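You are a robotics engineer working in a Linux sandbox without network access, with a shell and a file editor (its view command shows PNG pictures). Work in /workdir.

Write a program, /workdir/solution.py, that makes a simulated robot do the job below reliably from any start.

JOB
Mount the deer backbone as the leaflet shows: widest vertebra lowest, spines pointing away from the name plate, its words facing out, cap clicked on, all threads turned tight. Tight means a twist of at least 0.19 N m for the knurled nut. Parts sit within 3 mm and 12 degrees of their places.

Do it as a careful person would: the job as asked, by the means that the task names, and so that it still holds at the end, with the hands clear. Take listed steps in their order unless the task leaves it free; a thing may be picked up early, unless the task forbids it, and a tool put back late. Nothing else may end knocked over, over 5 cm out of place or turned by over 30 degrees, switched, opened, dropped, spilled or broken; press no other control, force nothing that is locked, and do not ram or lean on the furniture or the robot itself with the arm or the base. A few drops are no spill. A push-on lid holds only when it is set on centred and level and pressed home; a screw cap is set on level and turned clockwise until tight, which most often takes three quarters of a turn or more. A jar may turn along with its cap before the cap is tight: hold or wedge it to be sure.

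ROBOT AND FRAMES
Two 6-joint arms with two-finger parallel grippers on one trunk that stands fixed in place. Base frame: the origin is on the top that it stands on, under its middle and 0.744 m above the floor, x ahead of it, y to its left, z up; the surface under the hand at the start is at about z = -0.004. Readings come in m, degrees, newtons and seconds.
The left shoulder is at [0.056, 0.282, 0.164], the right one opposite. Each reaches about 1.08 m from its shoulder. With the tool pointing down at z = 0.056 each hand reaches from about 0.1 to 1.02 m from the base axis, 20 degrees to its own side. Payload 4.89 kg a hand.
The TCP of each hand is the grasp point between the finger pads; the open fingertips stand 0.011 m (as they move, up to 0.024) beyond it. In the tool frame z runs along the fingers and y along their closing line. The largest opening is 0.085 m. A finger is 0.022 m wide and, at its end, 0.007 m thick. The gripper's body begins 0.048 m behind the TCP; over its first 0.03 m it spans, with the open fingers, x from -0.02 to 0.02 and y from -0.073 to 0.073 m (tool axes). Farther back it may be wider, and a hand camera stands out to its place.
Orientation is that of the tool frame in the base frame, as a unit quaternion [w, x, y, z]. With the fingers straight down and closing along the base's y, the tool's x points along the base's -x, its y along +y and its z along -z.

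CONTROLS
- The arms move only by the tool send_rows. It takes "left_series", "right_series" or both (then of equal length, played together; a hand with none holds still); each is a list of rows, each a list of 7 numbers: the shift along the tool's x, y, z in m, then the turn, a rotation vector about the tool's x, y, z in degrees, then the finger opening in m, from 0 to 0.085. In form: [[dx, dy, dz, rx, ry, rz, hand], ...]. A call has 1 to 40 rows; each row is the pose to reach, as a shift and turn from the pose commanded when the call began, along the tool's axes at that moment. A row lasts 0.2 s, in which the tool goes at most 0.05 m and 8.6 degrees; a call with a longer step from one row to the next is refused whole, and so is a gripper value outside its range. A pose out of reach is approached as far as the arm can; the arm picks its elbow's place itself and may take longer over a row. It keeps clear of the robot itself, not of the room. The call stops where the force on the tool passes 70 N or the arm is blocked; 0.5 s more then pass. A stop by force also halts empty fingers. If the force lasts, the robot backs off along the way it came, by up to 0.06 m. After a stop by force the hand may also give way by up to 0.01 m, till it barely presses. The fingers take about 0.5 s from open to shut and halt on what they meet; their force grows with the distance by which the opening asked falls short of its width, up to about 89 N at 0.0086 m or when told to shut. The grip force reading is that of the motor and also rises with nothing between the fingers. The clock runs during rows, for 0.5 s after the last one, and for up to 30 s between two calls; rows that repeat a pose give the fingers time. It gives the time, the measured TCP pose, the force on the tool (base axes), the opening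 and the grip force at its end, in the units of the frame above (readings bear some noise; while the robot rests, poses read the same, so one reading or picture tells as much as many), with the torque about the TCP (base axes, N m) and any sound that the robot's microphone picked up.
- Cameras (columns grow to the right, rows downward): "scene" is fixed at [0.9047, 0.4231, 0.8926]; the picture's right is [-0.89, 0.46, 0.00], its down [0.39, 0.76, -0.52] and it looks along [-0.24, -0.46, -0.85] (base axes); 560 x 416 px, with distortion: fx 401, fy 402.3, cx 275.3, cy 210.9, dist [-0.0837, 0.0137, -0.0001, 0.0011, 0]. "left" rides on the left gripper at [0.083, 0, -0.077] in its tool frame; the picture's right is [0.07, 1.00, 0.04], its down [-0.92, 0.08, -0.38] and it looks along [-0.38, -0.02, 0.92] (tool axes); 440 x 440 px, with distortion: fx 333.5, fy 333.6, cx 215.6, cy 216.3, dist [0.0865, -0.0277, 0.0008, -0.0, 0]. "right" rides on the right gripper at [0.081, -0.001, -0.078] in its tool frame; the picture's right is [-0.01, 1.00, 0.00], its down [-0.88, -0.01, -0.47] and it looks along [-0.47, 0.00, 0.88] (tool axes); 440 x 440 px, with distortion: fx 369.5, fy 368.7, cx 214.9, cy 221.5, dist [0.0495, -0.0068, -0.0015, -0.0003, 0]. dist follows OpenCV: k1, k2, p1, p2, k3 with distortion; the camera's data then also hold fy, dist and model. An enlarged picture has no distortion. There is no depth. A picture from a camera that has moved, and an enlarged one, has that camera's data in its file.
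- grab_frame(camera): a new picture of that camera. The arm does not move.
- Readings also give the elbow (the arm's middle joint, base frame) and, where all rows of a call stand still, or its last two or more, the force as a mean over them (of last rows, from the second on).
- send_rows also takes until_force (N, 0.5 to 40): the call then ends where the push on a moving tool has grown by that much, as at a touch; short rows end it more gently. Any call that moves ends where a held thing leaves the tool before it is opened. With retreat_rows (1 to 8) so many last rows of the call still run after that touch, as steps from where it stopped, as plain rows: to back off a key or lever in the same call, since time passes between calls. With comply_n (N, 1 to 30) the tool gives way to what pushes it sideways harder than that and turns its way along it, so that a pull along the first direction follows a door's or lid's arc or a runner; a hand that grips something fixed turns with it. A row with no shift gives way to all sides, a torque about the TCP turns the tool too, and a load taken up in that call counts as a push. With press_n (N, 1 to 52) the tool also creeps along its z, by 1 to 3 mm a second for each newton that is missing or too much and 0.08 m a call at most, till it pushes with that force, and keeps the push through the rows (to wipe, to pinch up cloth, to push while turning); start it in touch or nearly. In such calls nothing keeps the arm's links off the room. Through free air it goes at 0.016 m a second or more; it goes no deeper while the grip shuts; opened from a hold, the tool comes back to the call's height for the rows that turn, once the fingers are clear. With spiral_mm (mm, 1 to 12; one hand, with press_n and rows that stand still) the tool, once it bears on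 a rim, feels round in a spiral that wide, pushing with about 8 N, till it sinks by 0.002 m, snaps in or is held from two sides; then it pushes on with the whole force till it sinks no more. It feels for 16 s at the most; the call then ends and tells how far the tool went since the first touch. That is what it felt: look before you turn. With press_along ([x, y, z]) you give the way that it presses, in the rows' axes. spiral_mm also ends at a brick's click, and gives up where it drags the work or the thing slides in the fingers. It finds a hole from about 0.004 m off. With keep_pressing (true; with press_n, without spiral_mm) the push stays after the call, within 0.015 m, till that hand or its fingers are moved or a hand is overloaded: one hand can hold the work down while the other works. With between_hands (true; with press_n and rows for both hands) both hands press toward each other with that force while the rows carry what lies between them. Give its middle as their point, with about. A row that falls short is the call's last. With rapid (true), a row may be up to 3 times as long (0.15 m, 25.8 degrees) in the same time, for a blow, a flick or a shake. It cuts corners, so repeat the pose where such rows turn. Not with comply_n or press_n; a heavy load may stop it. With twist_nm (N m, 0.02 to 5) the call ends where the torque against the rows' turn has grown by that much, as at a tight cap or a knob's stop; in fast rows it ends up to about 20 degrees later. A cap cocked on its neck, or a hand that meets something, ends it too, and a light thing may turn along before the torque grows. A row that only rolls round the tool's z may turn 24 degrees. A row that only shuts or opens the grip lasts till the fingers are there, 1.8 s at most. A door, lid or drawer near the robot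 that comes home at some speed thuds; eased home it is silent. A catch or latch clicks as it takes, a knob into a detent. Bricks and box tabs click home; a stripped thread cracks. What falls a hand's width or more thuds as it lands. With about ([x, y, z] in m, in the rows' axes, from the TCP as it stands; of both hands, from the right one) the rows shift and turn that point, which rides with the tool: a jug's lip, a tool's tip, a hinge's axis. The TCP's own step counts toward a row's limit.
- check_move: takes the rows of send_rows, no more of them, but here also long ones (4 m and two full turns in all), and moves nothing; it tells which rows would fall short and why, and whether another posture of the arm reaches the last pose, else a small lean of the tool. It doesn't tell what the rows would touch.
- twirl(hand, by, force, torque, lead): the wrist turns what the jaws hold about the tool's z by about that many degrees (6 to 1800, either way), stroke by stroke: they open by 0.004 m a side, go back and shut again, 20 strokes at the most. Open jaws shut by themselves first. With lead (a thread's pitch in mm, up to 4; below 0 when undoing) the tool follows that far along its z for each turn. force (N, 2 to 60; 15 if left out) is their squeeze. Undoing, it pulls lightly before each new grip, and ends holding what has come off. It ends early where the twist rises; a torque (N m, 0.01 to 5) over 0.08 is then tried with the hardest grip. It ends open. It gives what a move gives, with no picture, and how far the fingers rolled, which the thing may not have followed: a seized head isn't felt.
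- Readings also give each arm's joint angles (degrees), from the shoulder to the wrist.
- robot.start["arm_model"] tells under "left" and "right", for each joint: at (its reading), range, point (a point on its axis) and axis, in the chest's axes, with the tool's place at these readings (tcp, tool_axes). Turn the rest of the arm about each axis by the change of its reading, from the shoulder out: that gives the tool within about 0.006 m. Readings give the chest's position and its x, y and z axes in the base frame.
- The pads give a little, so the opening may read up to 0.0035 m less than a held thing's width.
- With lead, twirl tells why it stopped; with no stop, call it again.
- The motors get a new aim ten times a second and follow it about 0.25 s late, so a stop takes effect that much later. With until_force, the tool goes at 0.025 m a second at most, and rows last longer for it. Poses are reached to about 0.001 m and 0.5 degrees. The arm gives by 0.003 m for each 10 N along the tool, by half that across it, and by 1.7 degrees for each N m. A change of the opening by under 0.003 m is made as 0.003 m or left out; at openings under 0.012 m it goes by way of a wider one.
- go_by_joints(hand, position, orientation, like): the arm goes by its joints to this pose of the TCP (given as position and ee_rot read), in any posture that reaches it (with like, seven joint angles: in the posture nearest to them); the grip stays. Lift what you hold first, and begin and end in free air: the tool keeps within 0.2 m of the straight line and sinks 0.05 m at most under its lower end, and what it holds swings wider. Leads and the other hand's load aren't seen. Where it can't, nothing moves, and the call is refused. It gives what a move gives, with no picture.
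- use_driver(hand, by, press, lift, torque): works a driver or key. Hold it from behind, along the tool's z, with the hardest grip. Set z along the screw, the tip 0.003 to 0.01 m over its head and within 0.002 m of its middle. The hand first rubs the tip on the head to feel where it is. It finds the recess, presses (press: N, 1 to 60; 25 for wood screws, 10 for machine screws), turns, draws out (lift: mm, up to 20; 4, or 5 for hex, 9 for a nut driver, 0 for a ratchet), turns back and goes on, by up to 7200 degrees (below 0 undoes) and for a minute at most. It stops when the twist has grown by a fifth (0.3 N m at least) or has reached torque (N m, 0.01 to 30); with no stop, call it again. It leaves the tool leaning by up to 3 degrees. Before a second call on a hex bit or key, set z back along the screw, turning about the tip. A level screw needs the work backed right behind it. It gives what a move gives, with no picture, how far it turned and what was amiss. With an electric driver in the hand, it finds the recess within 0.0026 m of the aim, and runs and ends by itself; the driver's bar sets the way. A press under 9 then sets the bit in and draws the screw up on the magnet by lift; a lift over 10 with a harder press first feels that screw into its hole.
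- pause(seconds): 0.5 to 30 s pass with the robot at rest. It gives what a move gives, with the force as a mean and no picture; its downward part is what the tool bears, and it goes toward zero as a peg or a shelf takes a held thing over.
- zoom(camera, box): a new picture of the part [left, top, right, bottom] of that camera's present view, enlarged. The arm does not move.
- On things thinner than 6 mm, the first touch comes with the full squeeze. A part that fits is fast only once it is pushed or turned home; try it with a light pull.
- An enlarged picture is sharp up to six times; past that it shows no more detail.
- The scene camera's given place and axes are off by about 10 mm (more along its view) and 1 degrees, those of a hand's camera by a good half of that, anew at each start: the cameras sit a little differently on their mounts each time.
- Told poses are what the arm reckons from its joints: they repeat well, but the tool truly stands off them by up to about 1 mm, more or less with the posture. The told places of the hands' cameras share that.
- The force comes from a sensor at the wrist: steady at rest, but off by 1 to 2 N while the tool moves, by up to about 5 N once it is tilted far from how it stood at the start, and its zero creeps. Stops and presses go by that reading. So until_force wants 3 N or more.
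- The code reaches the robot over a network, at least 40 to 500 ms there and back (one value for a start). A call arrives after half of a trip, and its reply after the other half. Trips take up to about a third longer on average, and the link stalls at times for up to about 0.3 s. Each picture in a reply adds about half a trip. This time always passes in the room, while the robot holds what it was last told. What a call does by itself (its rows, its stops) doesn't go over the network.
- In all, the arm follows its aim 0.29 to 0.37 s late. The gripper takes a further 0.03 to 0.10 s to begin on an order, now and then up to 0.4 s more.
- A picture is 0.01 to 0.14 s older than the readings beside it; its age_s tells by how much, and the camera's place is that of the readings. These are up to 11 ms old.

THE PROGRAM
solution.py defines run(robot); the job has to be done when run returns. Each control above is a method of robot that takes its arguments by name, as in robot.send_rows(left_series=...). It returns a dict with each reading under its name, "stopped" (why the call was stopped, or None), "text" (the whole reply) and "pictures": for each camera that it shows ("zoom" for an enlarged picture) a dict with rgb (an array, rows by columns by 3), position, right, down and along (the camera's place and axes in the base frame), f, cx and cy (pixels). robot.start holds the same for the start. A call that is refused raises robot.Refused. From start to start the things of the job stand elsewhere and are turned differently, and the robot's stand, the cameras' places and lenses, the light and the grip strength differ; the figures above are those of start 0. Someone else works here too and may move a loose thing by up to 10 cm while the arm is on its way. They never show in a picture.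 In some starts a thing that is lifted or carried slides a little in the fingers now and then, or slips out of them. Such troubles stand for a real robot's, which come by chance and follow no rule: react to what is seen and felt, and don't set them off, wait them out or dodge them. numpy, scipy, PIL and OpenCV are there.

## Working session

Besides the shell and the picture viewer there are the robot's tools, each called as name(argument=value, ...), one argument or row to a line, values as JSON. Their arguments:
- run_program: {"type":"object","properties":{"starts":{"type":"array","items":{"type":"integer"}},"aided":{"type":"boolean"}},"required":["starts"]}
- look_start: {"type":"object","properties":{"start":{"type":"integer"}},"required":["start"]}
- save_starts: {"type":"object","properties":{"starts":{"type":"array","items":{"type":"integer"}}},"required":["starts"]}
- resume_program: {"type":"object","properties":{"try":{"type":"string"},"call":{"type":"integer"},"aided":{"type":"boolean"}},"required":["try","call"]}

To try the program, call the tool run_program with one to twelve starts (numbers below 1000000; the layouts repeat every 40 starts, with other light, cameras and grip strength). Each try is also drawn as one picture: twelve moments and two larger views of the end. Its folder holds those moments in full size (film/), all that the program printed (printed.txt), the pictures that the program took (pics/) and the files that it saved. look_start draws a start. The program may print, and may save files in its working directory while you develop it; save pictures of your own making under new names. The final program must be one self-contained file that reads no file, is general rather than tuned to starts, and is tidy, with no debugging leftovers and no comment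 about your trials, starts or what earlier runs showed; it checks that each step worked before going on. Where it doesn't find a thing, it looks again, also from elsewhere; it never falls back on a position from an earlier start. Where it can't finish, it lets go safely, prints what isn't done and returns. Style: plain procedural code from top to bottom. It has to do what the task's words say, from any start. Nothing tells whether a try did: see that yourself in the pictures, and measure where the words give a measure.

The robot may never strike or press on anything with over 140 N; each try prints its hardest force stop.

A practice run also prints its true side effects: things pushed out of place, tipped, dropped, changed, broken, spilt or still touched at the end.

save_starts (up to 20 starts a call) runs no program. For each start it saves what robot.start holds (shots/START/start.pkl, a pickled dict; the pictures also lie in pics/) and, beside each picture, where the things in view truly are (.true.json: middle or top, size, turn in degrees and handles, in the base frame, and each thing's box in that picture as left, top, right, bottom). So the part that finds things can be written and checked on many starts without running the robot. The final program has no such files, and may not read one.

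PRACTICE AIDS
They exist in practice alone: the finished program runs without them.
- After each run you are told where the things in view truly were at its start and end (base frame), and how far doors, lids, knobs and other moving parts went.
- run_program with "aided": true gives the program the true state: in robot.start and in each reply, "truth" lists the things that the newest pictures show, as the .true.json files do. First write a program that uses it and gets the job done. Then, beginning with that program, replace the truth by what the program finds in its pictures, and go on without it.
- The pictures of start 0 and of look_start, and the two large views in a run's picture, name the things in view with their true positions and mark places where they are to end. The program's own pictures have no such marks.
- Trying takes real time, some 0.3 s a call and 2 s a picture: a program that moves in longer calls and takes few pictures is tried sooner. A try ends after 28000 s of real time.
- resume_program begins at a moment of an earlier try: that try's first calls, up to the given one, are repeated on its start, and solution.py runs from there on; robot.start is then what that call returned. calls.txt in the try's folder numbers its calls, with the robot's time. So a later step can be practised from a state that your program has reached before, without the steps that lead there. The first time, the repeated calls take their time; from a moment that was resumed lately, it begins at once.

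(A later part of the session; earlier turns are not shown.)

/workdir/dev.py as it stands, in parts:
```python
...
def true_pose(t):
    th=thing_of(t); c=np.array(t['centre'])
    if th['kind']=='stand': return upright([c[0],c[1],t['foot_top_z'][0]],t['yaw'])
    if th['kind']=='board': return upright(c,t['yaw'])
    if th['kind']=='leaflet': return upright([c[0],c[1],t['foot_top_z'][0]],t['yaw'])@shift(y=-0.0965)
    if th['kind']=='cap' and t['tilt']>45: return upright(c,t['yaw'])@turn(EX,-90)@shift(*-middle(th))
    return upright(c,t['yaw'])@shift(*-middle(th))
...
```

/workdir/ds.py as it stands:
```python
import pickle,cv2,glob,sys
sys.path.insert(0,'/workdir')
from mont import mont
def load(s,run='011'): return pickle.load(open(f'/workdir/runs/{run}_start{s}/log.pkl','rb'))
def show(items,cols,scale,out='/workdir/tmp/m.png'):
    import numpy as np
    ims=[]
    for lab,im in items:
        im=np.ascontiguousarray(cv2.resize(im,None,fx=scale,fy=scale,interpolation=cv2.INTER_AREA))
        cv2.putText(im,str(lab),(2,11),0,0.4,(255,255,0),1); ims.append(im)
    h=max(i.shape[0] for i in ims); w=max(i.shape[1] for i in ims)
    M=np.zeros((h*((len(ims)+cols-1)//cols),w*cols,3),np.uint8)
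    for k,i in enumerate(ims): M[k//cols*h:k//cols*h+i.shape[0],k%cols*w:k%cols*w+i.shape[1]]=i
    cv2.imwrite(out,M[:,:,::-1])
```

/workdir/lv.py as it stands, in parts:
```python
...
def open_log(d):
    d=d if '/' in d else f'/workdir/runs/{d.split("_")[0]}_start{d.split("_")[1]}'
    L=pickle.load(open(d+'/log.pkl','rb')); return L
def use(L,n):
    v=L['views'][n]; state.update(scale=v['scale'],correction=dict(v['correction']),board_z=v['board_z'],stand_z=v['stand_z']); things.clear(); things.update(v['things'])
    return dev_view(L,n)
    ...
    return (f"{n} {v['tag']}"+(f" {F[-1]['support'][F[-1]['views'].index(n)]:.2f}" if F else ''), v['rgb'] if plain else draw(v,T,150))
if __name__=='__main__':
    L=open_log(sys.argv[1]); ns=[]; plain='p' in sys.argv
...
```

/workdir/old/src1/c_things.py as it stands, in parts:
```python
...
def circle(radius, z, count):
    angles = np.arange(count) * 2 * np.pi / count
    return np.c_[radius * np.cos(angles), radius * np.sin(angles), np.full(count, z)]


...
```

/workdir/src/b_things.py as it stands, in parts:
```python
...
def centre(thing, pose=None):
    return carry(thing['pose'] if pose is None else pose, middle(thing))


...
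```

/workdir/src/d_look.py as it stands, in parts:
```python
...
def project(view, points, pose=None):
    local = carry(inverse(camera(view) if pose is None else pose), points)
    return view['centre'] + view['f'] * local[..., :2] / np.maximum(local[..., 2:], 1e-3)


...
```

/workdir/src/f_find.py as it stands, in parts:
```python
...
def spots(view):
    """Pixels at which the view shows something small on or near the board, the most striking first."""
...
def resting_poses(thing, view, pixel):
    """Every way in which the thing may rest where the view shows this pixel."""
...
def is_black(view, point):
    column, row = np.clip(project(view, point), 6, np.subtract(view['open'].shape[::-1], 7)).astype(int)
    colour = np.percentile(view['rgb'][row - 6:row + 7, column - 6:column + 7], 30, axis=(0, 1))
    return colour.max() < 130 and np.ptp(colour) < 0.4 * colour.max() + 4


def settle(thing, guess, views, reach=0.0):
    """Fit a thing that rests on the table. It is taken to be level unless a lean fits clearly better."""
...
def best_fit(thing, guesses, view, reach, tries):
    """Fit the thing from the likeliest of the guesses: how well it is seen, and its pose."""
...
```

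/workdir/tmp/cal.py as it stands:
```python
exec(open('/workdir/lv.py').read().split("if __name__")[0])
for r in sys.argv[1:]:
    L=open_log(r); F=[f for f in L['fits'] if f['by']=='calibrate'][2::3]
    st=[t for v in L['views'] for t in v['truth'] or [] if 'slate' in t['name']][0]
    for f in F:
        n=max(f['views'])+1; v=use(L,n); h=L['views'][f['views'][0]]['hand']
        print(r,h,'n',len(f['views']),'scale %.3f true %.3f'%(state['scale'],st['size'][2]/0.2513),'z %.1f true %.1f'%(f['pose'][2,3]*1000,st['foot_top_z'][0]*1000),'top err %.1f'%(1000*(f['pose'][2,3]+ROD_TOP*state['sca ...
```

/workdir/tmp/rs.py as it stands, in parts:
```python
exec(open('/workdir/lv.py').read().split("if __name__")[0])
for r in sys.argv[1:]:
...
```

```bash
cd /workdir && export OMP_NUM_THREADS=1 && sed -i 's/\[2::3\]/[3::4]/' tmp/cal.py && python tmp/cal.py 017_41 017_45 017_46 017_48 017_49 017_50 017_52 017_54 017_55 017_59 | cut -c1-230; cat dev.py
```

```text
017_41 left n 15 scale 0.998 true 0.999 z 0.6 true -1.0 top err 0.3 xy [-0.4 -0.6] corr [ 0.1 -0.8  2.5  0.5  0.6  0.5] [0.7 0.6 0.6 0.6 0.7 0.6 0.7 0.6 0.7 0.7 0.6 0.7 0.6 0.6 0.6]
017_45 left n 15 scale 0.949 true 0.951 z 2.8 true 1.0 top err 1.3 xy [ 0.5 -0.4] corr [-0.7  6.1 -5.3  0.5  0.3 -0.1] [0.6 0.7 0.7 0.8 0.7 0.7 0.6 0.7 0.7 0.7 0.7 0.6 0.6 0.6 0.6]
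017_45 right n 15 scale 0.949 true 0.951 z 3.1 true 1.0 top err 1.6 xy [ 0.1 -0.3] corr [-4.7 -2.1 -8.2 -0.2  0.5  0.2] [0.6 0.7 0.6 0.7 0.7 0.7 0.6 0.7 0.6 0.8 0.7 0.7 0.7 0.6 0.6]
017_46 left n 15 scale 1.011 true 1.011 z 10.1 true 9.0 top err 1.2 xy [0.9 0.4] corr [ 1.7 -5.2 -5.1  0.3 -0.2  0.1] [0.7 0.7 0.7 0.8 0.7 0.7 0.6 0.7 0.7 0.9 0.7 0.7 0.7 0.7 0.6]
017_48 left n 15 scale 0.939 true 0.943 z 5.7 true 5.0 top err -0.4 xy [-0.1  0.2] corr [-4.9  1.3  6.1 -0.5 -0.4 -0.1] [0.7 0.7 0.6 0.6 0.7 0.6 0.7 0.7 0.5 0.8 0.7 0.7 0.6 0.7 0.6]
017_48 right n 15 scale 0.939 true 0.943 z 6.0 true 5.0 top err -0.1 xy [-0.1 -0.3] corr [-6.4 -2.1  1.2  0.1  0.4 -0.1] [0.7 0.7 0.7 0.7 0.7 0.7 0.7 0.7 0.7 0.9 0.7 0.7 0.6 0.7 0.6]
017_49 left n 15 scale 1.004 true 1.003 z 4.1 true 3.0 top err 0.4 xy [ 0.6 -0. ] corr [ -0.8   0.  -11.2   0.2   0.4   0.7] [0.7 0.7 0.7 0.8 0.7 0.7 0.7 0.7 0.7 0.8 0.8 0.7 0.7 0.6 0.7]
017_50 left n 15 scale 0.985 true 0.987 z 4.7 true 4.0 top err 0.2 xy [ 0.2 -0.1] corr [ 2.9 -3.3 15.2 -0.4  0.2 -0. ] [0.7 0.8 0.7 0.7 0.7 0.7 0.7 0.8 0.8 0.8 0.7 0.8 0.6 0.7 0.7]
017_52 left n 15 scale 0.969 true 0.971 z 2.1 true 2.0 top err -0.6 xy [-1.2  0. ] corr [  1.1  -0.5 -14.1  -0.3   0.1   0. ] [0.7 0.6 0.6 0.6 0.7 0.7 0.7 0.7 0.6 0.8 0.7 0.7 0.6 0.6 0.6]
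017_52 right n 15 scale 0.969 true 0.971 z 3.1 true 2.0 top err 0.5 xy [-0.6 -0. ] corr [ 4.7  0.4  7.4 -0.3 -0.1  0.3] [0.7 0.7 0.7 0.6 0.8 0.7 0.7 0.8 0.6 0.8 0.7 0.8 0.7 0.7 0.6]
017_54 left n 15 scale 0.972 true 0.971 z 1.6 true -1.0 top err 1.7 xy [ 1.1 -0.8] corr [ 0.7  1.3  1.3  0.4  0.2 -0.1] [0.7 0.7 0.8 0.8 0.7 0.7 0.7 0.7 0.6 0.8 0.6 0.7 0.7 0.7 0.7]
017_55 left n 15 scale 0.986 true 0.987 z 8.3 true 7.0 top err 1.1 xy [-0.2 -0.1] corr [-1.7  1.8 -4.1  0.1  0.6  0.1] [0.7 0.7 0.7 0.7 0.8 0.7 0.8 0.7 0.8 0.7 0.7 0.8 0.7 0.7 0.7]
017_59 left n 15 scale 0.987 true 0.987 z 1.6 true 0.0 top err 0.5 xy [ 0.5 -0.5] corr [-1.4 -3.8 13.2  0.3 -0.2  0.2] [0.7 0.7 0.7 0.6 0.8 0.7 0.8 0.7 0.7 0.8 0.7 0.8 0.7 0.7 0.7]
017_59 right n 15 scale 0.987 true 0.987 z 1.7 true 0.0 top err 0.5 xy [0.4 0.2] corr [ 0.3  0.7 -9.4  0.2  0.1  0.4] [0.6 0.7 0.6 0.6 0.7 0.6 0.7 0.7 0.7 0.7 0.6 0.7 0.6 0.6 0.7]
# exec'd by dev scripts: loads the sources and dataset helpers
import sys,glob,time,pickle; sys.path.insert(0,'/workdir')
from ds import load, show
import mock
for _f in sorted(glob.glob('/workdir/src/*.py')): exec(compile(open(_f).read(),_f,'exec'))
np.set_printoptions(precision=2,suppress=True,linewidth=170)
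STARTS=(1,3,4,5,7,8,12,13,18)
KIND = {'slate': 'stand', 'loin ': 'bone', 'cork ': 'disc', 'name ': 'plate', 'knurl': 'nut', 'acorn': 'cap'}
def kind_of(t): return KIND.get(t['name'][:5]) or ('leaflet' if 'leaflet' in t['name'] else 'board' if 'board' in t['name'] else None)
def thing_of(t):
    k=kind_of(t); th=dict(kind=k,name=k)
    if k=='bone': th['rank']=int(round((126.3-1000*t['size'][0]/state['scale'])/14.6))
    return th
def true_pose(t):
    th=thing_of(t); c=np.array(t['centre'])
    if th['kind']=='stand': return upright([c[0],c[1],t['foot_top_z'][0]],t['yaw'])
    if th['kind']=='board': return upright(c,t['yaw'])
    if th['kind']=='leaflet': return upright([c[0],c[1],t['foot_top_z'][0]],t['yaw'])@shift(y=-0.0965)
    if th['kind']=='cap' and t['tilt']>45: return upright(c,t['yaw'])@turn(EX,-90)@shift(*-middle(th))
    return upright(c,t['yaw'])@shift(*-middle(th))
def open_start(s,run='011',cal=True):
    wake_up(mock.Mock(s)); L=load(s,run)
    st=[t for t in L['truth'] if 'slate' in t['name']][0]; state['scale']=st['size'][2]/0.2513; state['board_z']=st['foot_top_z'][0]
    L['stand']=true_pose(st)
    if cal:
        c=pickle.load(open(f'/workdir/tmp/cal{s}.pkl','rb')); state['scale']=c['scale']; state['correction']=c['correction']; L['stand_fit']=c['pose']
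    for v in L['views']: develop(v)
    return L
def draw(v,things,count=400):
    im=v['rgb'].copy(); im[~v['open']]//=2
    for th,pose in things:
        for u in outline(th,pose,v,count)['pixels']: cv2.circle(im,tuple((u*16).round().astype(int)),14,(255,0,255),-1,cv2.LINE_AA,4)
    return im
def err(pose,true): return np.r_[1000*(pose[:3,3]-true[:3,3]),turn_vector(pose@inverse(true))]
def nearest_truth(v,kind):
    c=[t for t in v['truth'] if kind_of(t)==kind]
    return min(c,key=lambda t:np.linalg.norm(project(v,np.array(t['centre']))-220)+1000*np.linalg.norm(camera(v)[:3,3]-t['centre'])) if c else None
```

```bash
cd /workdir && grep -v " \. \| fit " runs/017_start41/log.txt | cut -c1-170 | grep -v "  recognise " | head -120
```

```text
    0.0 c0   survey
    0.0 c0     overview
    8.2 c4       find_board [view0 view1]
    8.2 c4         = find_board <413.0 -14.9 5.0 y123.4 l0.0> cpu 0.1
    8.2 c4       find_leaflet [view0 view1]
    8.2 c4         = find_leaflet <256.0 -169.2 -4.0 y123.7 l0.0> cpu 0.3
    8.2 c4       = overview [view0 view1] cpu 0.5
    8.2 c4     search stand
   13.7 c7       scan view2 [0.413, -0.0149, 0.005] [stand]
   13.7 c8           = recognise [[0.6042 stand3 <329.3 -83.0 11.4 y72.9 l0.0>]] cpu 0.2
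   13.7 c8         = scan None cpu 2.3
   13.7 c8       = search [view2] cpu 2.5
   13.7 c8     calibrate left
   53.4 c31      = calibrate None cpu 2.5
   53.4 c31    refit_board [view0 view1 view2] 0.0200
   53.4 c31      = refit_board <401.8 -5.4 0.6 y123.4 l0.0> cpu 0.1
   53.4 c31    search vertebra 1 cork disc 1 vertebra 2 cork disc 2 vertebra 3 cork disc 3 vertebra 4 cork disc 4 vertebra 5 cork disc 5 vertebra 6 nut cap name plate
   58.4 c33      scan view19 [0.2477, 0.2284, 0.0006] [vertebra 1 cork disc 1 vertebra 2 cork disc 2 ..]
   58.4 c34          = recognise [] cpu 0.9
   58.4 c35          = recognise [[0.7088 disc3 <312.7 327.9 4.7 y-1.1 l13.6>]] cpu 1.1
   58.4 c36          = recognise [[0.6428 disc3 <388.2 222.8 3.5 y-61.8 l16.1>]] cpu 0.8
   58.4 c37          = recognise [[0.6203 disc3 <327.7 180.9 9.8 y-120.9 l12.6>]] cpu 1.1
   58.4 c38          = recognise [[0.6288 nut3 <349.6 370.3 -10.2 y149.2 l15.2>]] cpu 1.1
   58.4 c39          = recognise [[0.6537 disc3 <353.8 276.9 5.1 y-59.7 l14.4>]] cpu 1.3
   58.4 c40          = recognise [[0.6650 disc3 <293.8 236.0 10.5 y-119.9 l8.1>]] cpu 1.2
   58.4 c41          = recognise [[0.7452 holder3 <438.0 139.2 0.3 y123.7 l0.0>]] cpu 72.4
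   58.4 c42          = recognise [[0.7556 holder3 <438.1 139.1 0.4 y123.7 l0.0>] [0.7034 plate3 <437.4 164.7 3.0 y-64.7 l0.0>]] cpu 1.2
   58.4 c43          = recognise [] cpu 0.9
   58.4 c44          = recognise [] cpu 1.2
   58.4 c45          = recognise [] cpu 0.9
   58.4 c46          = recognise [] cpu 1.2
   58.4 c47          = recognise [] cpu 1.4
   58.4 c47        = scan None cpu 87.1
  103.2 c49      scan view34 [0.4018, -0.0054, 0.0006] [vertebra 1 cork disc 1 vertebra 2 cork disc 2 ..]
  103.2 c50          = recognise [[0.6797 bone3 <543.2 -157.1 2.9 y-75.4 l0.0>] [0.6783 bone3 <543.2 -157.1 3.0 y-75.4 l0.0>] [0.5581 bone4 <542.8 -156.6 5.1 y-75.3 l0.0>
  103.2 c51          = recognise [[0.6289 bone2 <390.1 -211.8 3.2 y-149.2 l0.0>] [0.5081 bone3 <390.2 -211.1 5.5 y-149.6 l0.0>] [0.4709 bone3 <390.2 -211.5 4.8 y-149.6 l0
  103.2 c52          = recognise [[0.6393 bone5 <554.1 19.2 0.3 y-73.7 l0.0>] [0.5125 bone4 <554.5 19.2 -1.3 y-73.6 l0.0>] [0.4521 bone3 <554.9 19.3 -3.6 y-73.6 l0.0>] [0
  103.2 c53          = recognise [[0.5326 bone1 <650.7 -122.1 3.7 y11.1 l0.0>]] cpu 1.9
  103.2 c54          = recognise [[0.6904 holder3 <438.1 138.7 0.2 y-56.4 l0.0>]] cpu 1.8
  103.2 c55          = recognise [] cpu 1.7
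  103.2 c56          = recognise [] cpu 1.0
  103.2 c57          = recognise [] cpu 0.9
  103.2 c58          = recognise [] cpu 0.9
  103.2 c59          = recognise [] cpu 1.3
  103.2 c59        = scan None cpu 16.3
  192.1 c61      scan view45 [0.5559, -0.2391, 0.0006] [vertebra 1 cork disc 1 vertebra 2 cork disc 2 ..]
  192.1 c62          = recognise [[0.6980 bone0 <627.6 -313.0 1.8 y79.0 l0.0>] [0.5040 bone1 <627.2 -312.8 3.3 y79.3 l0.0>] [0.4866 bone5 <627.4 -312.8 6.8 y78.6 l0.0>] [
  192.1 c63          = recognise [[0.6474 bone4 <722.9 -251.6 2.3 y21.1 l0.0>] [0.5061 bone5 <722.9 -251.7 3.2 y21.3 l0.0>] [0.4790 bone3 <723.1 -251.7 0.9 y20.8 l0.0>] [
  192.1 c64          = recognise [] cpu 1.0
  192.1 c65          = recognise [] cpu 1.3
  192.1 c66          = recognise [] cpu 0.8
  192.1 c67          = recognise [] cpu 0.9
  192.1 c68          = recognise [] cpu 1.1
  192.1 c69          = recognise [] cpu 1.3
  192.1 c69        = scan None cpu 11.0
  248.1 c71      scan view54 [0.2477, 0.2284, 0.0006] [vertebra 1 cork disc 1 vertebra 2 cork disc 2 ..]
  248.1 c72          = recognise [[0.6459 holder3 <437.5 138.8 -0.2 y123.8 l0.0>]] cpu 1.0
  248.1 c73          = recognise [] cpu 0.9
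  248.1 c74          = recognise [[0.8435 plate3 <437.9 162.9 0.7 y-63.5 l0.0>] [0.6754 holder3 <437.3 138.7 0.1 y123.7 l0.0>]] cpu 1.1
  248.1 c75          = recognise [] cpu 1.0
  248.1 c76          = recognise [] cpu 0.7
  248.1 c77          = recognise [] cpu 0.8
  248.1 c77        = scan None cpu 5.7
  271.6 c79      scan view61 [0.4018, -0.0054, 0.0006] [vertebra 1 cork disc 1 vertebra 2 cork disc 2 ..]
  271.6 c80          = recognise [[0.8056 holder3 <438.0 138.9 -0.2 y123.7 l0.0>]] cpu 0.7
  271.6 c81          = recognise [[0.8172 holder3 <437.9 138.8 -0.1 y123.7 l0.0>]] cpu 0.9
  271.6 c82          = recognise [] cpu 1.2
  271.6 c83          = recognise [] cpu 1.3
  271.6 c84          = recognise [] cpu 1.3
  271.6 c85          = recognise [] cpu 0.9
  271.6 c85        = scan None cpu 6.5
  289.3 c87      scan view68 [0.5559, -0.2391, 0.0006] [vertebra 1 cork disc 1 vertebra 2 cork disc 2 ..]
  289.3 c88          = recognise [] cpu 0.7
  289.3 c89          = recognise [] cpu 0.8
  289.3 c90          = recognise [] cpu 1.2
  289.3 c91          = recognise [] cpu 0.7
  289.3 c92          = recognise [] cpu 1.3
  289.3 c93          = recognise [] cpu 1.3
  289.3 c93        = scan None cpu 6.1
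  309.9 c95      scan view75 [0.2477, 0.2284, 0.0006] [vertebra 1 cork disc 1 vertebra 2 cork disc 2 ..]
  309.9 c96          = recognise [] cpu 0.8
  309.9 c97          = recognise [] cpu 1.0
  309.9 c98          = recognise [] cpu 0.8
  309.9 c99          = recognise [] cpu 0.7
  309.9 c100         = recognise [] cpu 0.8
  309.9 c101         = recognise [] cpu 0.9
  309.9 c101       = scan None cpu 5.2
  326.0 c103     scan view82 [0.4018, -0.0054, 0.0006] [vertebra 1 cork disc 1 vertebra 2 cork disc 2 ..]
  326.0 c104         = recognise [[0.6504 holder3 <438.0 138.8 0.4 y123.3 l0.0>]] cpu 0.9
  326.0 c105         = recognise [[0.6212 holder3 <438.0 138.8 0.4 y-56.7 l0.0>]] cpu 1.3
  326.0 c106         = recognise [] cpu 1.2
  326.0 c106       = scan None cpu 3.6
  337.8 c108     scan view86 [0.5559, -0.2391, 0.0006] [vertebra 1 cork disc 1 vertebra 2 cork disc 2 ..]
  337.8 c109         = recognise [] cpu 1.0
  337.8 c110         = recognise [] cpu 0.9
  337.8 c111         = recognise [] cpu 1.4
  337.8 c112         = recognise [] cpu 1.4
  337.8 c113         = recognise [] cpu 1.3
  337.8 c114         = recognise [] cpu 0.9
  337.8 c114       = scan None cpu 7.1
  362.8 c117     scan view93 [0.2477, 0.2284, 0.0006] [vertebra 1 cork disc 1 vertebra 2 cork disc 2 ..]
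  362.8 c118         = recognise [[0.8215 holder3 <437.0 138.8 0.1 y-56.3 l0.0>]] cpu 1.0
  362.8 c119         = recognise [[0.8200 holder3 <437.1 138.8 0.1 y-56.3 l0.0>]] cpu 0.9
  362.8 c120         = recognise [] cpu 0.9
  362.8 c121         = recognise [] cpu 0.8
  362.8 c122         = recognise [] cpu 0.9
  362.8 c123         = recognise [] cpu 1.0
  362.8 c123       = scan None cpu 5.5
  378.9 c125     scan view100 [0.4018, -0.0054, 0.0006] [vertebra 1 cork disc 1 vertebra 2 cork disc 2 ..]
  378.9 c126         = recognise [[0.7377 holder3 <437.9 138.7 -0.2 y-56.4 l0.0>]] cpu 0.9
  378.9 c127         = recognise [[0.7750 plate3 <438.6 154.2 7.0 y-63.1 l0.0>] [0.7125 holder3 <437.9 138.6 -0.1 y-56.4 l0.0>]] cpu 0.9
  378.9 c128         = recognise [] cpu 0.8
  378.9 c129         = recognise [] cpu 0.8
  378.9 c130         = recognise [] cpu 0.9
  378.9 c131         = recognise [] cpu 0.8
  378.9 c131       = scan None cpu 5.3
  397.1 c134     scan view107 [0.5559, -0.2391, 0.0006] [vertebra 1 cork disc 1 vertebra 2 cork disc 2 ..]
  397.1 c135         = recognise [] cpu 1.3
  397.1 c136         = recognise [] cpu 2.0
  397.1 c137         = recognise [] cpu 1.3
```

```bash
cd /workdir && export OMP_NUM_THREADS=1 && cat > tmp/sp.py <<'E'
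exec(open('/workdir/lv.py').read().split("if __name__")[0])
L=open_log(sys.argv[1]); out=[]
caps=[t for v in L['views'] for t in v['truth'] or [] if 'acorn' in t['name']]
print(caps[0])
for n in map(int,sys.argv[2:]):
    v=use(L,n); im=v['rgb'].copy()
    for k,p in enumerate(spots(v)):
        cv2.circle(im,tuple(map(int,p)),3,(255,0,255),-1); cv2.putText(im,str(k),(int(p[0])+4,int(p[1])),0,0.4,(255,255,0),1)
    cv2.circle(im,tuple(map(int,project(v,np.array(caps[0]['centre'])))),16,(0,255,255),1)
    out.append((str(n),im))
show(out,2,1.4)
E
python tmp/sp.py 017_41 19 54 75 93
```

```text
{'name': 'acorn cap', 'centre': [0.256, 0.322, 0.007], 'size': [0.015, 0.015, 0.019], 'yaw': -69.0, 'tilt': 90, 'foot_top_z': [-0.002, 0.015]}
```

View /workdir/tmp/m.png

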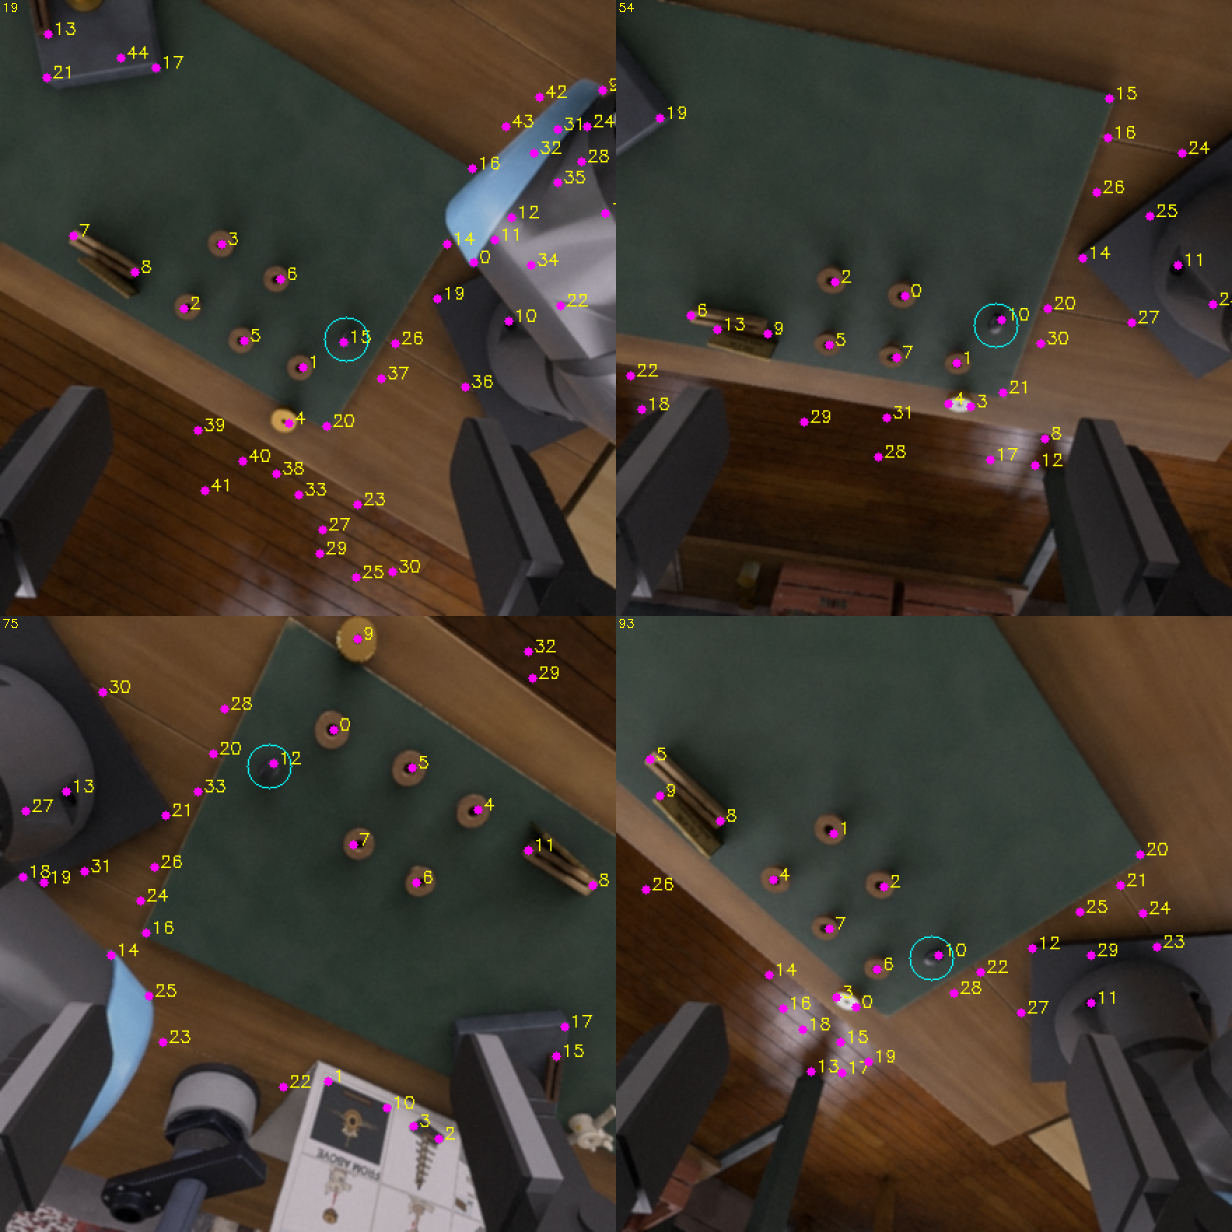

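```bash
cd /workdir && export OMP_NUM_THREADS=1 && cat > tmp/cp.py <<'E'
exec(open('/workdir/lv.py').read().split("if __name__")[0])
out=[]
for r in sys.argv[1:]:
    L=open_log(r)
    cap=[t for v in L['views'] for t in v['truth'] or [] if 'acorn' in t['name']][0]
    c=np.array(cap['centre']); k=0
    for n,v in enumerate(L['views']):
        if not v['tag'].endswith('scan'): continue
        v=use(L,n); p=project(v,c)
        if np.abs(p-220).max()<60 and k<5:
            k+=1
            m={'kind':'cap','rank':3}
            sc,pose=best_fit(m,resting_poses(m,v,np.array([220.,220.])),v,0.035,3)
            tp,sup=settle(m,true_pose(cap),[v],0.003)
            print(r,n,'%.2f'%sc,(1000*(centre(m,pose)-c)).round(1),'from truth',sup,is_black(v,centre(m,tp)), v['rgb'][int(p[1])-6:int(p[1])+7,int(p[0])-6:int(p[0])+7].mean((0,1)).round())
            im=v['rgb'][int(p[1])-80:int(p[1])+80,int(p[0])-80:int(p[0])+80]
            out.append((f'{r} {n} {sc:.2f}',cv2.resize(im,(440,440),interpolation=cv2.INTER_CUBIC)))
show(out,5,0.6)
E
python tmp/cp.py 017_41 017_50 017_45 017_46 017_48 017_49 017_52 017_54 017_55 017_59
```

```text
017_41 33 0.22 [-2.5  0.2 -7.5] from truth [0.39] True [38. 37. 39.]
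017_41 58 0.38 [ 2.3  2.2 -5.8] from truth [0.38] True [42. 41. 43.]
017_41 77 0.41 [ -4.4  -2.8 -15.7] from truth [0.31] True [48. 47. 50.]
017_41 96 0.30 [-0.8 -3.1 -0.9] from truth [0.37] True [41. 40. 42.]
017_50 91 0.26 [ 39.9 -10.1   5.4] from truth [0.71] True [37. 34. 32.]
017_45 29 0.76 [1.  0.8 0. ] from truth [0.75] True [46. 45. 47.]
017_46 55 0.71 [ 2.1  2.8 -4. ] from truth [0.7] True [23. 24. 21.]
017_48 34 0.35 [-2.5 -0.5 -0.5] from truth [0.7] True [41. 43. 42.]
017_48 74 0.69 [ 0.   0.4 -0.2] from truth [0.69] True [30. 32. 30.]
017_49 28 0.56 [0.5 0.3 0.1] from truth [0.6] True [35. 36. 32.]
017_52 29 0.84 [-0.5 -0.6 -2.9] from truth [0.54] True [56. 57. 60.]
017_55 29 0.76 [ 0.5 -1.   3.4] from truth [0.51] True [51. 50. 54.]
017_55 82 0.17 [25.7 14.8 -5.9] from truth [0.05] True [74. 90. 80.]
017_59 28 0.57 [  2.    1.9 -12.8] from truth [0.55] True [42. 42. 40.]
```

View /workdir/tmp/m.png

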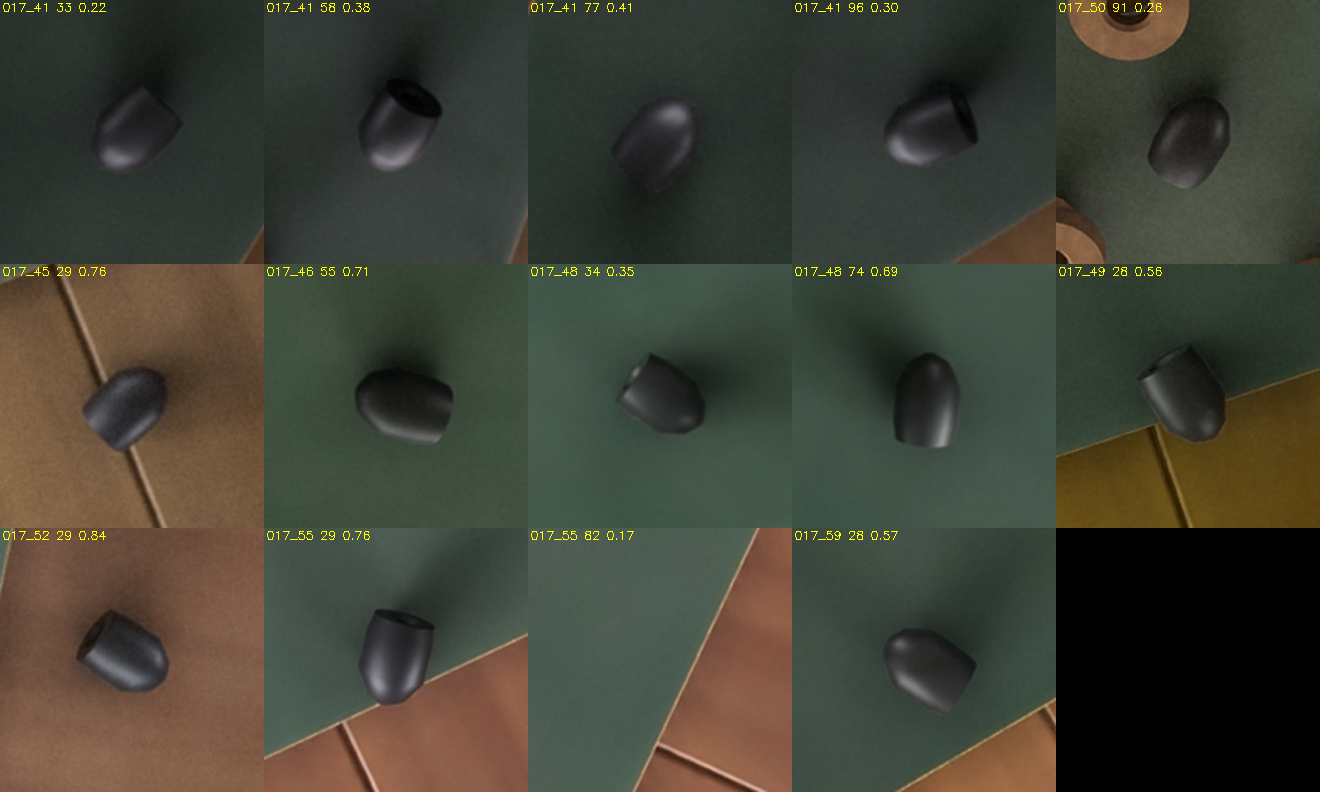

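```bash
cd /workdir && awk '/try_mounting nut/{f=1} f' runs/017_start48/log.txt | grep -v "  recognise \| fit stand \[[0-9]*, [0-9]*, " | cut -c1-210 | head -60
```

```text
  238.9 c96  try_mounting nut
  238.9 c96    make_plan nut
  238.9 c96      = make_plan {cost=0.0109 hand=left grasp={pose=<0.0 -0.0 26.1 y-150.0 l180.0> width=0.0259 gap=0.0389 cost=0.0000 final=True} spin=240} cpu 0.4
  238.9 c96    look_closely left nut -152.1821
  271.2 c97      . l 10  <454.7 348.5 138.0 y-152.3 l157.9> g85.0/85.1 G 0.0 F [0.2, 0.3, 0.4] Q 0.06   
  271.2 c99      refit_board [view76] 0.0040
  271.2 c99        fit board [76] <465.4 -55.9 5.7 y122.9 l0.0> -> <466.5 -55.9 5.7 y122.8 l0.0> [0.93]
  271.2 c99        = refit_board <466.5 -55.9 5.7 y122.8 l0.0> cpu 0.0
  271.2 c99        = recognise [[0.6256 nut3 <417.6 321.9 -3.5 y-58.9 l0.0>]] cpu 0.2
  271.2 c99      = look_closely view75 cpu 0.4
  271.2 c99    make_plan nut
  271.2 c99      = make_plan {cost=0.0027 hand=left grasp={pose=<0.0 -0.0 26.1 y-105.0 l180.0> width=0.0259 gap=0.0389 cost=0.0000 final=True} spin=180} cpu 0.4
  271.2 c99    pick_up left nut {pose=<0.0 -0.0 26.1 y-105.0 l180.0> width=0.0259 gap=0.0389 cost=0.0000 final=True} view75
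  276.9 c100     . l 5  <417.4 322.0 82.9 y-164.1 l180.0> g38.9/38.9 G 0.1 F [-0.2, 0.6, 0.2] Q 0.0   
  276.9 c101     fit nut [75, 77] <417.6 321.9 -3.5 y-58.9 l0.0> -> <417.5 322.1 -3.4 y-59.3 l0.3> [0.62 0.64]
  276.9 c101     fit nut [75, 77] <417.5 322.0 -3.4 y-59.3 l0.0> -> <417.4 322.0 -3.3 y-61.4 l0.0> [0.6  0.64]
  276.9 c101     TROUBLE there is no room for the fingers round the nut
  279.1 c102   . l 1  <417.5 322.0 83.0 y-164.0 l179.9> g38.9/38.9 G 0.1 F [-0.1, 0.7, 0.2] Q 0.01   
  280.8 c103   . l 3  <417.7 322.0 143.3 y-164.0 l179.9> g38.9/38.9 G 0.0 F [0.5, 0.3, -0.7] Q -0.01   
  280.8 c103   TROUBLE there is no room for the fingers round the nut
  280.8 c103 try_mounting nut
  280.8 c103   make_plan nut
  280.8 c103     = make_plan {cost=0.0282 hand=left grasp={pose=<0.0 0.0 26.1 y-75.0 l180.0> width=0.0259 gap=0.0389 cost=0.0000 final=True} spin=160} cpu 0.3
  280.8 c103   look_closely left nut -136.3516
  283.6 c104     . l 6  <446.0 357.6 139.1 y-136.1 l158.2> g85.0/85.1 G 0.1 F [0.4, 0.8, 0.5] Q 0.05   
  283.6 c106     refit_board [view79] 0.0040
  283.6 c106       fit board [79] <466.5 -55.9 5.7 y122.8 l0.0> -> <466.6 -55.8 5.7 y122.8 l0.0> [0.97]
  283.6 c106       = refit_board <466.6 -55.8 5.7 y122.8 l0.0> cpu 0.0
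  283.6 c106       = recognise [[0.6122 nut3 <417.4 322.0 -3.5 y-1.5 l0.0>]] cpu 0.2
  283.6 c106     = look_closely view78 cpu 0.4
  283.6 c106   make_plan nut
  283.6 c106     = make_plan {cost=0.0116 hand=left grasp={pose=<0.0 -0.0 26.1 y-150.0 l180.0> width=0.0259 gap=0.0389 cost=0.0000 final=True} spin=240} cpu 0.3
  283.6 c106   pick_up left nut {pose=<0.0 -0.0 26.1 y-150.0 l180.0> width=0.0259 gap=0.0389 cost=0.0000 final=True} view78
  287.6 c107     . l 5  <417.6 322.0 82.4 y-151.5 l179.7> g38.9/39.2 G 0.1 F [0.1, 0.7, 0.3] Q 0.01   
  287.6 c108     fit nut [78, 80] <417.4 322.0 -3.5 y-1.5 l0.0> -> <417.4 322.1 -3.2 y-1.8 l0.5> [0.61 0.68]
  287.6 c108     fit nut [78, 80] <417.4 322.0 -3.2 y-1.8 l0.0> -> <417.4 322.0 -3.2 y-1.9 l0.0> [0.6  0.67]
  290.0 c109     . l 4  <417.7 322.1 57.8 y-152.0 l179.8> g38.9/39.2 G 0.1 F [0.0, -0.4, 0.1] Q 0.0   
  292.7 c110     . l 8 {'until_force': 4} <417.2 321.8 28.4 y-152.0 l179.8> g38.9/39.2 G 0.1 F [0.0, 0.2, 0.4] Q 0.01   
  294.6 c111     . l 4 {'until_force': 4} <417.5 322.0 22.8 y-152.0 l179.7> g38.9/39.2 G 0.0 F [0.1, 0.0, 0.1] Q 0.03   
  294.6 c111     measure_hold left nut <-0.0 0.1 26.0 y-150.1 l179.7>
  294.6 c112       fit nut [81] <-0.0 0.1 26.0 y-150.1 l179.7> -> <0.1 -0.0 25.9 y-149.9 l179.4> [0.75]
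  294.6 c112       fit nut [81] <0.1 -0.0 25.9 y-149.9 l179.4> -> <0.2 -0.0 25.9 y-149.2 l179.4> [0.74]
  294.6 c112       fit nut [81] <0.1 -0.1 25.9 y-150.1 l179.7> -> <0.0 -0.1 26.0 y-150.2 l179.7> [0.76]
  294.6 c112       = measure_hold <0.0 -0.1 26.0 y-150.2 l179.7> cpu 0.1
  296.6 c113     . l 1  <417.4 322.0 22.8 y-152.0 l179.7> g20.9/25.5 G 20.5 F [-0.3, 0.0, -0.1] Q 0.03   
  298.6 c114     . l 5  <417.2 321.8 83.4 y-152.0 l179.9> g20.9/25.5 G 20.5 F [0.1, 0.2, -0.4] Q 0.0   
  298.6 c114     = pick_up <0.0 0.0 26.0 y-150.2 l179.7> cpu 0.3
  298.6 c114   set_aside left nut {pose=<0.0 -0.0 26.1 y-150.0 l180.0> width=0.0259 gap=0.0389 cost=0.0000 final=True}
  300.9 c115     . l 4  <327.0 234.4 81.3 y-149.6 l179.8> g20.9/25.5 G 20.3 F [0.7, 0.6, -0.8] Q 0.03   
  304.4 c116     . l 12 {'until_force': 4} <327.3 234.9 36.4 y-149.6 l179.8> g20.9/25.5 G 20.7 F [0.1, 0.2, -0.1] Q 0.02   
  307.6 c117     . l 29 {'until_force': 3} <327.0 234.7 31.2 y-149.6 l179.8> g20.9/25.5 G 20.0 F [0.1, 0.4, 0.7] Q 0.01  stopped in row 12 (left hand): the force on the tool changed by as muc 
  309.0 c118     . l 1  <327.0 234.7 31.2 y-149.6 l179.8> g38.9/38.9 G 0.1 F [-0.1, 0.5, 0.6] Q 0.02   
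  310.7 c119     . l 3  <326.8 234.9 91.0 y-149.6 l179.8> g38.9/38.9 G 0.1 F [0.4, -0.2, -0.5] Q 0.01   
  310.7 c119     = set_aside None cpu 0.4
  310.7 c119   TROUBLE TEST picked nut
  310.7 c119 try_mounting cap
  310.7 c119   make_plan cap
  310.7 c119     moving_plan cap {}
  310.7 c119       = moving_plan {cost=10.8771 hand=left grasp={pose=<0.0 20.5 0.9 y-26.6 l90.0> width=0.0137 gap=0.0267 cost=3.7500 final=False} rest=<297.5 220.7 12.5 y-30.0 l90.0>} cpu 3.3
  310.7 c119     = make_plan {cost=10.8771 hand=left grasp={pose=<0.0 20.5 0.9 y-26.6 l90.0> width=0.0137 gap=0.0267 cost=3.7500 final=False} rest=<297.5 220.7 12.5 y-30.0 l90.0>} cpu 3.5
```

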